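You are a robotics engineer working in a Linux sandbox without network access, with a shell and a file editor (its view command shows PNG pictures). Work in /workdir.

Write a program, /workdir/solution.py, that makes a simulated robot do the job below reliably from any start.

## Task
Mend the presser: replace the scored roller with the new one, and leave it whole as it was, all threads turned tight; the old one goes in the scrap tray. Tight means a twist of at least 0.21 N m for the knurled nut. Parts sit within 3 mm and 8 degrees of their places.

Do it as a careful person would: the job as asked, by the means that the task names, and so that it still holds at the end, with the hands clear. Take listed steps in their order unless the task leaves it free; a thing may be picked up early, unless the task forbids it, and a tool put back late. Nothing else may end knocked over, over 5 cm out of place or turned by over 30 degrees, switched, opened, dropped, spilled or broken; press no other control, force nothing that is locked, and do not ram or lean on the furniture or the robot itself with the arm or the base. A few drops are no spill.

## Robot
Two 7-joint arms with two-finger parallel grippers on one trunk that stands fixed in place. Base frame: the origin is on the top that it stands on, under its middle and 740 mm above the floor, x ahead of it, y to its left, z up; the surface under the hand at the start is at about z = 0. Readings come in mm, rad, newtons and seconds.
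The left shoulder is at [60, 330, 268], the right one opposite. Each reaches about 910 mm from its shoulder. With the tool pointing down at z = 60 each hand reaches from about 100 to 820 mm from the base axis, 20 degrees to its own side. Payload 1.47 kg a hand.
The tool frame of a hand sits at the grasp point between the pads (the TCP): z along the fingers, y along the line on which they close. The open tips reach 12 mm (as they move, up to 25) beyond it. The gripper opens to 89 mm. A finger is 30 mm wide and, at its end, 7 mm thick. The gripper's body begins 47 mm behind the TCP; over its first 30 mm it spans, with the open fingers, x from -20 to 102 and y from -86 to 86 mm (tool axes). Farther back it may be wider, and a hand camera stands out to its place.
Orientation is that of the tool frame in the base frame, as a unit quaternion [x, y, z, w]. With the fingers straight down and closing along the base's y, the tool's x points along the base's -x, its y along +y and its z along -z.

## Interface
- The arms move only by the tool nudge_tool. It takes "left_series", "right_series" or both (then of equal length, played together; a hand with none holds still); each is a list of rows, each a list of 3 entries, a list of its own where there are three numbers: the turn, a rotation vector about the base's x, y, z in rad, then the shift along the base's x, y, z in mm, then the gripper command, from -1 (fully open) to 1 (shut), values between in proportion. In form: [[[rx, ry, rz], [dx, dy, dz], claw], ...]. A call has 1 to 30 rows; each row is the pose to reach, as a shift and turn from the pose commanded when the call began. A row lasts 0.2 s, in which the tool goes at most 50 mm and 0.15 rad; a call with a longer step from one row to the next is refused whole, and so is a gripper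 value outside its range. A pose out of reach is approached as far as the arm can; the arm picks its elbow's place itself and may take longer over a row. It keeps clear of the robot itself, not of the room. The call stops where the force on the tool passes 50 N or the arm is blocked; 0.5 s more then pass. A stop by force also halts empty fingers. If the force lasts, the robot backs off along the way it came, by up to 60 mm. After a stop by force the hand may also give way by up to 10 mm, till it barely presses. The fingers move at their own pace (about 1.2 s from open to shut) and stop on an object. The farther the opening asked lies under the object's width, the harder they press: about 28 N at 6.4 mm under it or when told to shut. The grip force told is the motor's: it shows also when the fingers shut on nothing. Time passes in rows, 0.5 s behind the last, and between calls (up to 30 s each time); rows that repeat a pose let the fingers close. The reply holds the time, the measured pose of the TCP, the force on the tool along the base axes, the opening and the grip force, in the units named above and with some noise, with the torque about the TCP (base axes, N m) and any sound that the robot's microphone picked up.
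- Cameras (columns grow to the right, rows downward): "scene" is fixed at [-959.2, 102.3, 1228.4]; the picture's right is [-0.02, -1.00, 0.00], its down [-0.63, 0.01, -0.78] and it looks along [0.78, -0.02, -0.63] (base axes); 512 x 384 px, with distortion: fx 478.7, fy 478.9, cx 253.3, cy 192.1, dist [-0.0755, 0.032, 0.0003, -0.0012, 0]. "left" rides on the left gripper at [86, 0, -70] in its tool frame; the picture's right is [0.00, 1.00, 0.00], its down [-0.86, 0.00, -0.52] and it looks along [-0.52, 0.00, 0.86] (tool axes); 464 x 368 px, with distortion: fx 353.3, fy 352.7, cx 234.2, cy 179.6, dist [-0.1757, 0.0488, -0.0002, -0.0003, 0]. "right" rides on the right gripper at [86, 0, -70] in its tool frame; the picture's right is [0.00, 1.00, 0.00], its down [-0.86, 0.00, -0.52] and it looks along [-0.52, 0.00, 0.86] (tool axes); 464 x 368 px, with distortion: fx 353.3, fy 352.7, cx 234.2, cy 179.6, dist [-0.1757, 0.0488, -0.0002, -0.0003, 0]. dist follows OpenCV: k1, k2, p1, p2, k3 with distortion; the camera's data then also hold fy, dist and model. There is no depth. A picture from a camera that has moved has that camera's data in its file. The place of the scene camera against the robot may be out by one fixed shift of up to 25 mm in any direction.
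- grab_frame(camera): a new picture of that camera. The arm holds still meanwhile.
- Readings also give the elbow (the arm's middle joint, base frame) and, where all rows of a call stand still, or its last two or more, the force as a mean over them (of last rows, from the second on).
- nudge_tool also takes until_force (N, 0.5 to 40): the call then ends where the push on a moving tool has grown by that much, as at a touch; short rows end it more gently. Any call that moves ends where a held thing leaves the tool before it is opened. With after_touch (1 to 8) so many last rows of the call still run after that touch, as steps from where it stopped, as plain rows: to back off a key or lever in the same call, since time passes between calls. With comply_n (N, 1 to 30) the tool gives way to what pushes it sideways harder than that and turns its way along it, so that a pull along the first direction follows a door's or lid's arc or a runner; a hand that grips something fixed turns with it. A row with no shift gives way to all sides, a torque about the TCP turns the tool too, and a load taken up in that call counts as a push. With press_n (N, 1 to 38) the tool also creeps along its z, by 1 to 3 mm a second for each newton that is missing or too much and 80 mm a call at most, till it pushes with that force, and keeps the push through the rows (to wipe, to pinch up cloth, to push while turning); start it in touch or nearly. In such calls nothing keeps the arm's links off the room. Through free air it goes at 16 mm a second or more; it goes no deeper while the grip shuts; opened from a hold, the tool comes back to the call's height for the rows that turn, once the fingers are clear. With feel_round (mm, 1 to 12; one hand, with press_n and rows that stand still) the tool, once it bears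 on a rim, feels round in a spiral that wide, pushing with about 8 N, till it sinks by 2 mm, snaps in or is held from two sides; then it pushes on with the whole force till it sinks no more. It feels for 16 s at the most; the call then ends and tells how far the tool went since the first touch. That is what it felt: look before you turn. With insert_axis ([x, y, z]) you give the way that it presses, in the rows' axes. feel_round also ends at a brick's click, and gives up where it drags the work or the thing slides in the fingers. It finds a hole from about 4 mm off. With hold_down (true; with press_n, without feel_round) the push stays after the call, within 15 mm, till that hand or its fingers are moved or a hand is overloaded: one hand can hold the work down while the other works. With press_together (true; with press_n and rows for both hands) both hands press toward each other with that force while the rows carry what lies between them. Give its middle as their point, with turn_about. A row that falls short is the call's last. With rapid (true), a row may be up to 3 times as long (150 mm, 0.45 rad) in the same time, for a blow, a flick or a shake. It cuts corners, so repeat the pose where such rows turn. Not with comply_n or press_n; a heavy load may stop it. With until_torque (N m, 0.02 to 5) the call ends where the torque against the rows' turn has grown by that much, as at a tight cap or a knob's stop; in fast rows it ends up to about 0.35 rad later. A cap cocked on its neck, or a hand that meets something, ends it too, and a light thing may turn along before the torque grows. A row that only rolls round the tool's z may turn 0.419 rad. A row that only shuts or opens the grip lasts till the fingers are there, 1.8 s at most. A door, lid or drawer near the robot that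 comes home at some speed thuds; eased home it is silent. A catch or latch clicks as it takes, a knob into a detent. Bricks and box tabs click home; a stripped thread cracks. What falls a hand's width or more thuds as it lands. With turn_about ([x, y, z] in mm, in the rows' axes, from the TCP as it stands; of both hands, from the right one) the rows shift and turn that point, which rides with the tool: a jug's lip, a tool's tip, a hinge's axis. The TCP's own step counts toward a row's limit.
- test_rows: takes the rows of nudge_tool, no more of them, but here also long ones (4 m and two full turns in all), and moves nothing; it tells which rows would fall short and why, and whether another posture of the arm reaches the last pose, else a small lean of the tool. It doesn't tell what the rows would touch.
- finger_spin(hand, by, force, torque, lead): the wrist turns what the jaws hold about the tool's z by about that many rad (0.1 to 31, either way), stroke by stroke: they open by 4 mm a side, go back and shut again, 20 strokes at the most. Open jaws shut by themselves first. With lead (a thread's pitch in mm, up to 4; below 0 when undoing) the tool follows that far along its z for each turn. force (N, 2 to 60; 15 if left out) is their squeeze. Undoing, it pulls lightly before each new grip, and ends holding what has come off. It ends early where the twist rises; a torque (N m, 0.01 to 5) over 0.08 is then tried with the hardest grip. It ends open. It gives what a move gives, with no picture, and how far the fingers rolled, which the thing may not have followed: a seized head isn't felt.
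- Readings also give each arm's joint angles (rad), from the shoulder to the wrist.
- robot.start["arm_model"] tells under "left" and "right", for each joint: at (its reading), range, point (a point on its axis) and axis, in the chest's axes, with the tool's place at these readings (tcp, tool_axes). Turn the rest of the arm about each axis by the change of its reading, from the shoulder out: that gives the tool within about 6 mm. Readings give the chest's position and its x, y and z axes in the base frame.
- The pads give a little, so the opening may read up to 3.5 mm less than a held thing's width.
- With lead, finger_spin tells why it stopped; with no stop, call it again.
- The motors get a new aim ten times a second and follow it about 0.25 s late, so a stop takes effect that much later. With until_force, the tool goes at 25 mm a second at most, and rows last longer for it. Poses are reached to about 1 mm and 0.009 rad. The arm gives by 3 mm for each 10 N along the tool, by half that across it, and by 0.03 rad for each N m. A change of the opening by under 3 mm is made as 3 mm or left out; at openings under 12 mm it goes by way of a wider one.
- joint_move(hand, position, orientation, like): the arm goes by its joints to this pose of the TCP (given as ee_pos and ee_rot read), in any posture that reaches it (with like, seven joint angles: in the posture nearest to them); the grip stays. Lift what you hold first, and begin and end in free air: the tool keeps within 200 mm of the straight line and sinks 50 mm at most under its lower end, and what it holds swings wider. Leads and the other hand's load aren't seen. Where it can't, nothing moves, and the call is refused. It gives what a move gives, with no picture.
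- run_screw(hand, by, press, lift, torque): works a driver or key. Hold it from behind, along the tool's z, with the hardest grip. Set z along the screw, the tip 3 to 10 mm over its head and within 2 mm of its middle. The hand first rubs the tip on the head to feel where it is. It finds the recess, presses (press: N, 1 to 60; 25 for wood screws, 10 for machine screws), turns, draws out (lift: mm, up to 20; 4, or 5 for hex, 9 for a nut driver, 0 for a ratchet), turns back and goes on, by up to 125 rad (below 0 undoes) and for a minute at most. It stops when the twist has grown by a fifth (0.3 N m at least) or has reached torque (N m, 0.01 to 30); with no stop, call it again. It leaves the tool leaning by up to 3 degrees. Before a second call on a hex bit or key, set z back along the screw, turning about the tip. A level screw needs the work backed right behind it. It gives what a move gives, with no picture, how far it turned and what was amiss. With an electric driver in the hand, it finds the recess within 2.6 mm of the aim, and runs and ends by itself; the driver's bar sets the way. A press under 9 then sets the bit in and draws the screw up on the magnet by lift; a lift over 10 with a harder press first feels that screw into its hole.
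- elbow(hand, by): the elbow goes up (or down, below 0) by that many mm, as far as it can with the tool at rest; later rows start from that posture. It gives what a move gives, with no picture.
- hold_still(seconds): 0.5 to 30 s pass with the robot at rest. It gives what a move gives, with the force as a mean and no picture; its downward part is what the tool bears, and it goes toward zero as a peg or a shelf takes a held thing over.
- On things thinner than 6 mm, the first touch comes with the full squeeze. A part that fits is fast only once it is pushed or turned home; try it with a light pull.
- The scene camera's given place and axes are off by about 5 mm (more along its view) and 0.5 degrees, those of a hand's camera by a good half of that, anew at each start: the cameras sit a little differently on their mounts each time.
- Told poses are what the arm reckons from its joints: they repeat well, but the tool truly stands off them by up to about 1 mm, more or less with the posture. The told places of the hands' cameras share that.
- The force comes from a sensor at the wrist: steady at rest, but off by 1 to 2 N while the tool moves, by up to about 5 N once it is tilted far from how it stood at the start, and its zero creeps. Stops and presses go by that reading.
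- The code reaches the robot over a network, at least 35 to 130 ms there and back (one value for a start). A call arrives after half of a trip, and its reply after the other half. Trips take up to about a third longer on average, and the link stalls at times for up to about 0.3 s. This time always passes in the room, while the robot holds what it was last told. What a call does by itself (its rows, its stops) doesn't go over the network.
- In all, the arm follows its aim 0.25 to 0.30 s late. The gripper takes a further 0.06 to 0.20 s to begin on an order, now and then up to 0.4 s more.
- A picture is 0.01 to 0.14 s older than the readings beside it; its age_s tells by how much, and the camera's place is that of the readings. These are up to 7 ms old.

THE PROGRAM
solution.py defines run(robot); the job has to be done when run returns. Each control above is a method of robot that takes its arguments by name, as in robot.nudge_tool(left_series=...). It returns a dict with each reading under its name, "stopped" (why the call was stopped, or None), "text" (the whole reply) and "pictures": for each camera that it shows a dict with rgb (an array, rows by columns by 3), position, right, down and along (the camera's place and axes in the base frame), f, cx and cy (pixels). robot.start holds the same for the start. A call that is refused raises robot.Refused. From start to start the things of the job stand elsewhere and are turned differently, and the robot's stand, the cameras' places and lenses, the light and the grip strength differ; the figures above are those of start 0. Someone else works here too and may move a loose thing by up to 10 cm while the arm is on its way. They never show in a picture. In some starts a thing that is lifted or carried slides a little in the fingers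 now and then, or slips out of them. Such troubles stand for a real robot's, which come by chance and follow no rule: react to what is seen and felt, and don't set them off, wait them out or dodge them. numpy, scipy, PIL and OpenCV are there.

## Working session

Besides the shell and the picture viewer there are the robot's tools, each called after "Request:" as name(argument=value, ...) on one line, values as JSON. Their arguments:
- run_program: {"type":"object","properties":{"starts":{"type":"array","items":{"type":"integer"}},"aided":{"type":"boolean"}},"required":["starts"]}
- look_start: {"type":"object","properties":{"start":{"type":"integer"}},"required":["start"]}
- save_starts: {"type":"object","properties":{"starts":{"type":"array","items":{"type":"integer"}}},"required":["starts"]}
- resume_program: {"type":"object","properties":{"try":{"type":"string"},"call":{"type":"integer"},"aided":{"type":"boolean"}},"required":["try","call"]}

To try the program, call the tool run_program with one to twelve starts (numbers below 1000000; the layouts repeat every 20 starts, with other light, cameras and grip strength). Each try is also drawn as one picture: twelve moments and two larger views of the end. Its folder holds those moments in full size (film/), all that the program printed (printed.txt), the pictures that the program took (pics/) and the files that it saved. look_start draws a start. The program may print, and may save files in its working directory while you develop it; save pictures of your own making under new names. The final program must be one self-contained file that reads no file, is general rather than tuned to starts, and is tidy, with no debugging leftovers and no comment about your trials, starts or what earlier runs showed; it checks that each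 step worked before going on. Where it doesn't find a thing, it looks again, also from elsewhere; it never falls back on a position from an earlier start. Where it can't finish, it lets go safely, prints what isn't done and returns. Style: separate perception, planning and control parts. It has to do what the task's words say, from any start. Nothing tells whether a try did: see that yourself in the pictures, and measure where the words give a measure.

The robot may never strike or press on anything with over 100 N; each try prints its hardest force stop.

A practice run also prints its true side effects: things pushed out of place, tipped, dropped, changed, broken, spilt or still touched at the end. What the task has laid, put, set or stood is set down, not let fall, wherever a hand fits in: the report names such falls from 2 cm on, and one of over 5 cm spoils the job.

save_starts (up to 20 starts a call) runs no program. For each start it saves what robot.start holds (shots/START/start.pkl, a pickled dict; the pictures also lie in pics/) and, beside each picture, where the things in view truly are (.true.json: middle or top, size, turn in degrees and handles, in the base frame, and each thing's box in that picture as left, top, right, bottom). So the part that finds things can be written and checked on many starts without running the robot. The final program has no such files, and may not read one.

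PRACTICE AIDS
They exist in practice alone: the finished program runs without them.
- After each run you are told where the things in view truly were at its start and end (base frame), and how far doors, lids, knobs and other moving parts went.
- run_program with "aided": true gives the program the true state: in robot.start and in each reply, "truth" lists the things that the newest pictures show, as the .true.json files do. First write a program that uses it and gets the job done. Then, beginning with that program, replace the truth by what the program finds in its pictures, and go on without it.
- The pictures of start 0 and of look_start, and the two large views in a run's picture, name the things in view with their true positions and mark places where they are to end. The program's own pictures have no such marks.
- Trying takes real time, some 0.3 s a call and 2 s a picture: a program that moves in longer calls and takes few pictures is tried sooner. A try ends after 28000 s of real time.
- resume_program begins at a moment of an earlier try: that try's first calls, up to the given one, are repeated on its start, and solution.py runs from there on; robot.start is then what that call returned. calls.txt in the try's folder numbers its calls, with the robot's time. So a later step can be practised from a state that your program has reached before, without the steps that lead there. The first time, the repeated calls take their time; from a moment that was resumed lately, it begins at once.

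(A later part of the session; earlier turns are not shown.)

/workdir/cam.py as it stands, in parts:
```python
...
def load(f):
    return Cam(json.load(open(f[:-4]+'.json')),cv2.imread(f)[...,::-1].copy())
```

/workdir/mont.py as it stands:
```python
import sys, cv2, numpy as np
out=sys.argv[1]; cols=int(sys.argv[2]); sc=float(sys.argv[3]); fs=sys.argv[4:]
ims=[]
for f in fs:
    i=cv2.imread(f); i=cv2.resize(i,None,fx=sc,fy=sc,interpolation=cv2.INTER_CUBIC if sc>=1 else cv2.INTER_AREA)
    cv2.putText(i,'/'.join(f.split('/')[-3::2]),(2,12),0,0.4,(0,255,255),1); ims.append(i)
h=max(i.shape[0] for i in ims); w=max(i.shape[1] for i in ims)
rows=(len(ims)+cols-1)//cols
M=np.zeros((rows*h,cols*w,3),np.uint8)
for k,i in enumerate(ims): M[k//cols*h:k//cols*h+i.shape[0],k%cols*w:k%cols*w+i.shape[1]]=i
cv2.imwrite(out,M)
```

View /workdir/start0/pics/000_scene.png

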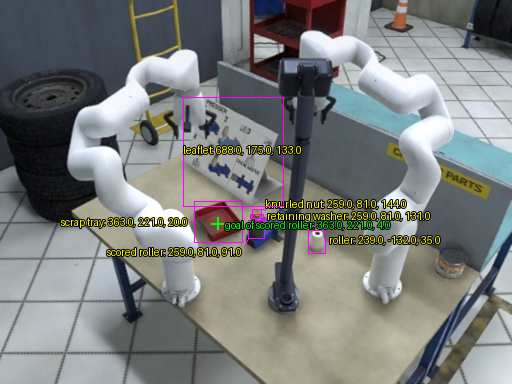

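```bash
cd /workdir && cat > t2.py <<'E'
import pickle,numpy as np,cv2
rows=[]
for s in (0,1,3,5,8):
    S=pickle.load(open(f'runs/010_start{s}/shots.pkl','rb'))
    rows.append(np.hstack([d['rgb'] for d in S if d['tag']=='survey']))
cv2.imwrite('pics/m.png',cv2.resize(np.vstack(rows),None,fx=.85,fy=.85,interpolation=cv2.INTER_AREA)[...,::-1])
for s in range(20):
    st=pickle.load(open(f'shots/{s}/start.pkl','rb'))
    print(s,np.round(st['pictures']['scene']['position']),st['left_ee_pos'],st['right_ee_pos'], [k for k in st if 'head' in k])
E
python t2.py
```

```text
0 [-959.  102. 1228.] [396.8, 292.0, 379.3] [382.1, -86.5, 440.8] []
1 [-91.   3. 757.] [356.1, 162.9, 346.6] [368.7, -131.4, 430.9] ['head pan, tilt']
2 [-1494.   622.  1213.] [361.9, 149.8, 359.0] [352.5, -172.3, 435.0] []
3 [-97.  -3. 753.] [333.7, 204.7, 391.1] [375.7, -111.0, 337.6] ['head pan, tilt']
4 [-1736.  -231.  1347.] [326.1, 216.4, 430.7] [382.7, -82.8, 340.7] []
5 [-943.   57.  856.] [336.0, 201.7, 384.0] [381.2, -89.1, 347.1] []
6 [-1059.   251.  1416.] [372.6, 120.4, 349.7] [354.9, -166.0, 436.5] []
7 [-1155.  -360.   977.] [360.9, 152.2, 332.1] [331.9, -207.1, 426.9] []
8 [-1231.   376.  1178.] [360.1, 155.8, 398.0] [359.7, -154.1, 377.5] []
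9 [-1220.   193.   951.] [324.3, 220.2, 429.7] [365.8, -140.2, 403.2] []
10 [-1073.    63.   809.] [359.1, 154.9, 407.6] [352.4, -170.8, 407.3] []
11 [-1819.   380.   821.] [368.8, 278.6, 334.9] [385.5, -68.4, 359.9] []
12 [-96.  38. 761.] [314.3, 338.9, 401.8] [317.2, 47.7, 369.6] ['head pan, tilt']
13 [-409. -204.  854.] [425.1, 472.0, 423.0] [462.7, 3.1, 347.4] []
14 [-1591.   360.  1533.] [361.6, 150.0, 365.2] [369.2, -130.2, 439.6] []
15 [-95.  34. 761.] [421.9, 467.8, 399.6] [319.0, 27.7, 389.9] ['head pan, tilt']
16 [-1388.   372.   892.] [353.4, 169.4, 410.1] [362.5, -148.2, 390.2] []
17 [-80.   1. 766.] [348.1, 179.7, 347.1] [499.2, -81.2, 357.8] ['head pan, tilt']
18 [-1898.  -727.  1570.] [369.9, 126.5, 409.1] [344.2, -187.5, 395.8] []
19 [-577. -745.  990.] [399.1, 494.4, 335.8] [462.2, 30.8, 333.7] []
```

View /workdir/pics/m.png

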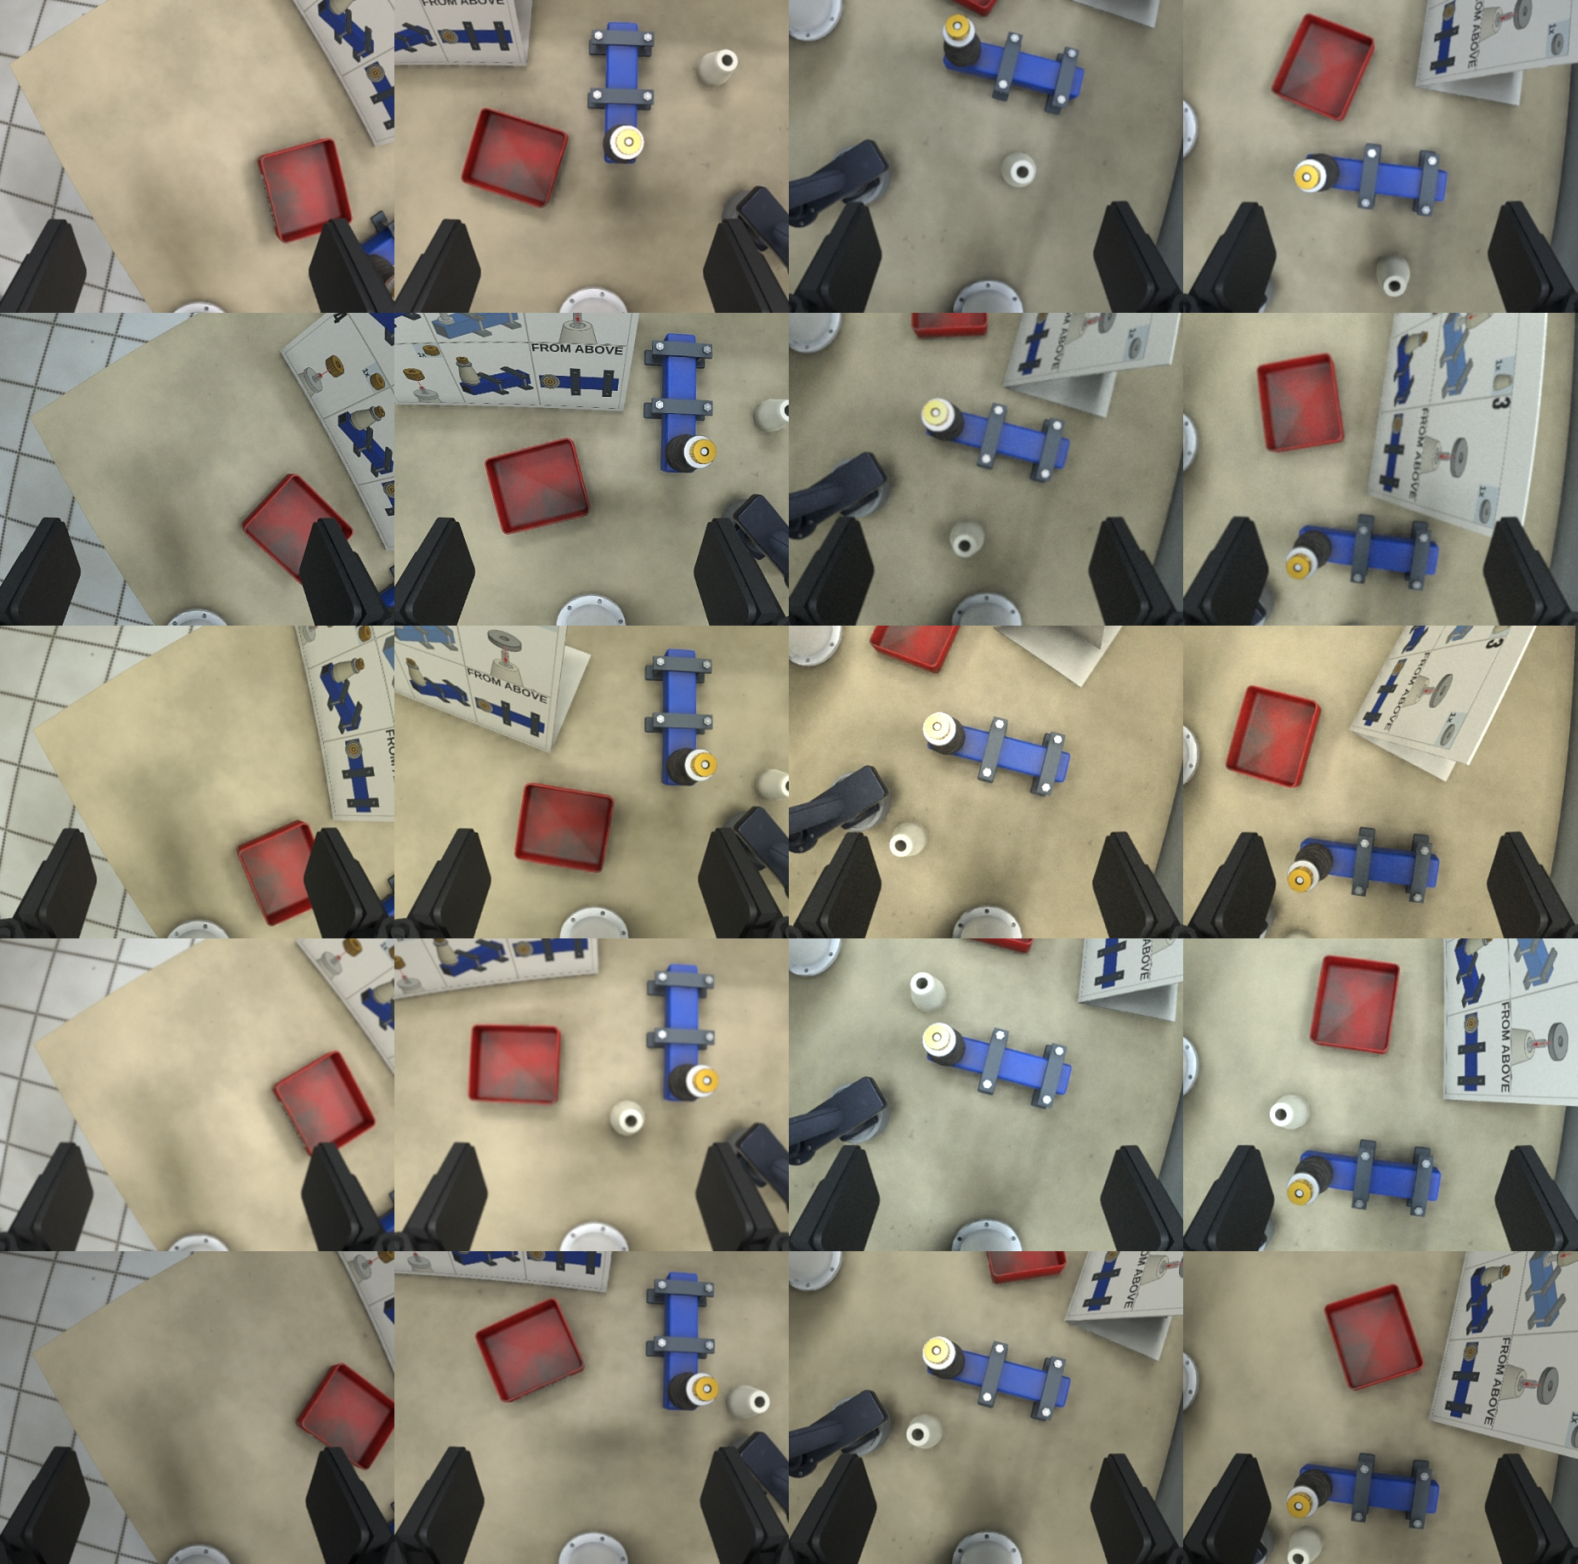

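```bash
cd /workdir && cat > t2.py <<'E'
import pickle,numpy as np,cv2
rows=[]
for s in (0,3,5,8):
    S=pickle.load(open(f'runs/010_start{s}/shots.pkl','rb'))
    if s==0: print([(i,d['tag'],d['side'],d['pos'][2]) for i,d in enumerate(S)])
    rows.append(np.hstack([S[i]['rgb'] for i in (5,9,10,11,16)]))
cv2.imwrite('pics/m.png',cv2.resize(np.vstack(rows),None,fx=.8,fy=.8,interpolation=cv2.INTER_AREA)[...,::-1])
import json,glob
for s in range(20):
    T={}
    for f in glob.glob(f'shots/{s}/pics/*.true.json'):
        for t in json.load(open(f))['things']: T[t['name']]=t
    l=T['leaflet']; u=np.array([np.cos(np.radians(l['yaw'])),np.sin(np.radians(l['yaw']))]); v=np.array([-u[1],u[0]])
    def d(p):
        e=np.array(p[:2])-l['centre'][:2]; a,b=abs(e@u),abs(e@v)
        return int(np.hypot(max(a-210,0),max(b-96,0))),int(np.hypot(max(a-210,0),b))
    A=np.array(T['knurled nut']['centre'][:2])
    print(s,'axle->leaflet foot/ridge',d(A),'tray',d(T['scrap tray']['centre']),'roller',d(T['roller']['centre']),'tray-axle',int(np.linalg.norm(A-T['scrap tray']['centre'][:2])),'tray r',int(np.linalg.norm(np.array([60,330])-T['scrap tray']['centre'][:2])), 'ro-axle',int(np.linalg.norm(A-T['roller']['centre'][:2])),list(T))
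E
python t2.py
```

```text
[(0, 'survey', 'left', np.float64(420.1)), (1, 'survey', 'left', np.float64(419.8)), (2, 'survey', 'right', np.float64(419.9)), (3, 'survey', 'right', np.float64(419.6)), (4, 'nut', 'right', np.float64(300.3)), (5, 'nut', 'right', np.float64(215.1)), (6, 'nut', 'right', np.float64(214.7)), (7, 'nut', 'right', np.float64(215.0)), (8, 'nut', 'right', np.float64(214.5)), (9, 'nut', 'right', np.float64(180.3)), (10, 'roller', 'right', np.float64(234.6)), (11, 'roller', 'right', np.float64(129.3)), (12, 'roller_low', 'right', np.float64(38.5)), (13, 'held', 'right', np.float64(38.5)), (14, 'held', 'right', np.float64(80.1)), (15, 'held', 'right', np.float64(235.1)), (16, 'held', 'right', np.float64(234.8)), (17, 'held', 'right', np.float64(235.1)), (18, 'held', 'right', np.float64(234.8)), (19, 'held', 'right', np.float64(38.2)), (20, 'after', 'right', np.float64(235.4)), (21, 'nut', 'left', np.float64(214.6)), (22, 'nut', 'left', np.float64(214.7)), (23, 'nut', 'left', np.float64(214.6)), (24, 'nut', 'left', np.float64(214.9)), (25, 'tray', 'left', np.float64(300.4))]
0 axle->leaflet foot/ridge (210, 279) tray (159, 255) roller (327, 337) tray-axle 174 tray r 322 ro-axle 213 ['roller', 'retaining washer', 'knurled nut', 'scored roller', 'scrap', 'scrap tray', 'leaflet']
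1 axle->leaflet foot/ridge (115, 190) tray (134, 230) roller (267, 281) tray-axle 238 tray r 274 ro-axle 192 ['roller', 'retaining washer', 'knurled nut', 'scored roller', 'scrap', 'leaflet', 'scrap tray']
2 axle->leaflet foot/ridge (139, 211) tray (216, 312) roller (236, 245) tray-axle 179 tray r 209 ro-axle 167 ['roller', 'retaining washer', 'knurled nut', 'scored roller', 'scrap', 'leaflet', 'scrap tray']
3 axle->leaflet foot/ridge (213, 217) tray (129, 216) roller (394, 394) tray-axle 217 tray r 219 ro-axle 185 ['roller', 'retaining washer', 'knurled nut', 'scored roller', 'scrap', 'scrap tray', 'leaflet']Traceback (most recent call last):
  File "/workdir/t2.py", line 13, in <module>
    l=T['leaflet']; u=np.array([np.cos(np.radians(l['yaw'])),np.sin(np.radians(l['yaw']))]); v=np.array([-u[1],u[0]])
      ~^^^^^^^^^^^
KeyError: 'leaflet'
```

View /workdir/pics/m.png

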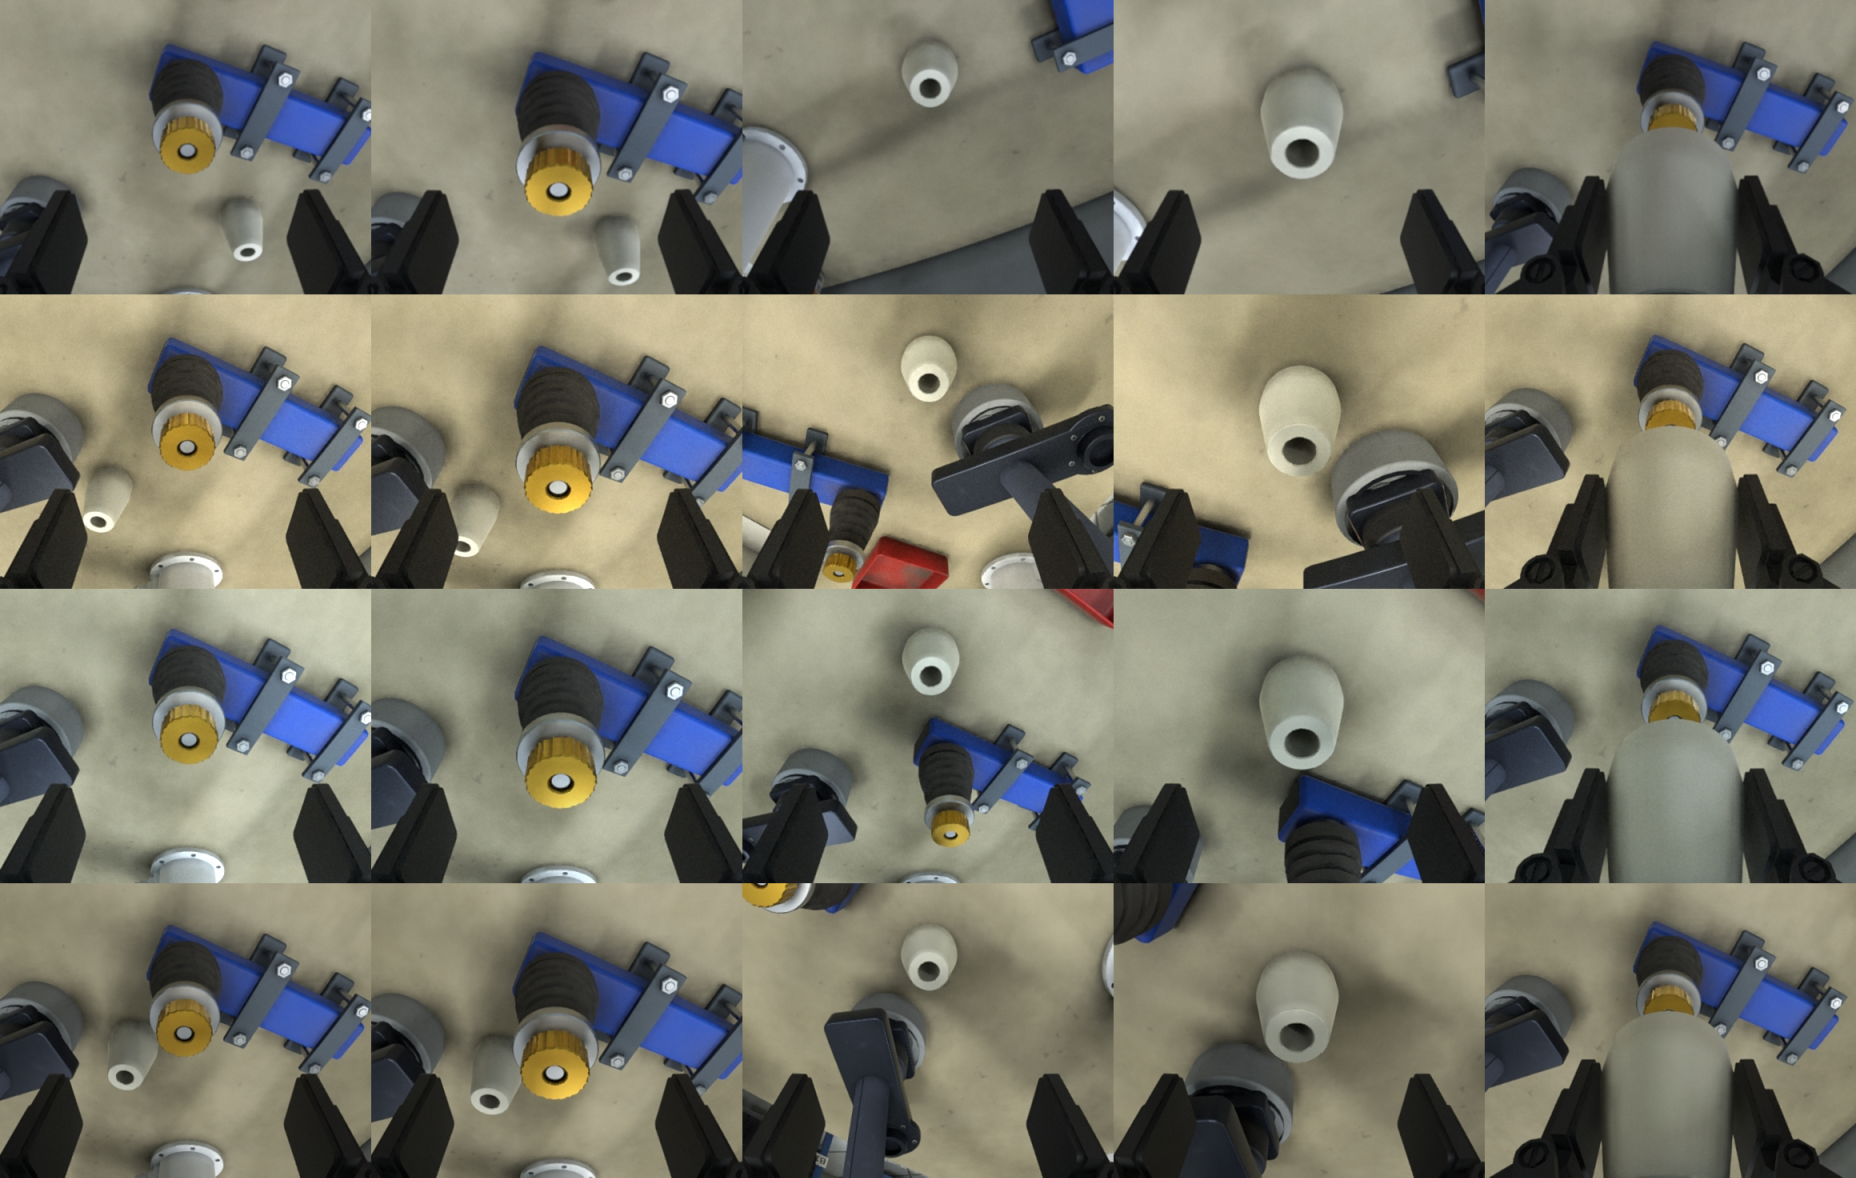

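```bash
cd /workdir && ls runs/007_start0/pics/*.png | xargs -n1 basename | tr '\n' ' '; echo; ls runs/008_start0/pics/*.png | xargs -n1 basename | tr '\n' ' '; python mont.py pics/m.png 6 0.65 $(ls runs/007_start0/pics/*_{left,right}.png | tail -n +6) $(ls runs/008_start0/pics/*_{left,right}.png | tail -n +3)
```

```text
000_left.png 000_right.png 000_scene.png 004_right.png 025_right.png 027_right.png 030_right.png 032_right.png 035_right.png 040_right.png 043_right.png 046_right.png 049_right.png 052_right.png 054_right.png 056_right.png 059_right.png 061_right.png 063_right.png 065_right.png 068_right.png 071_right.png 073_right.png 075_right.png 077_right.png 079_right.png 082_right.png 085_right.png 087_right.png 089_right.png 091_right.png 094_left.png 096_left.png 098_left.png 101_left.png 103_left.png 105_left.png 108_left.png 111_left.png 115_right.png 117_right.png 
122_right.png 124_right.png 126_right.png 128_right.png 130_right.png 132_right.png 136_right.png 139_right.png 142_right.png 146_right.png 151_right.png 154_right.png 160_right.png 164_right.png 167_right.png 170_right.png 173_right.png 176_right.png 179_right.png 186_right.png 189_right.png 192_right.png 195_right.png 198_right.png 201_right.png ls: cannot access 'runs/008_start0/pics/*_left.png': No such file or directory
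```

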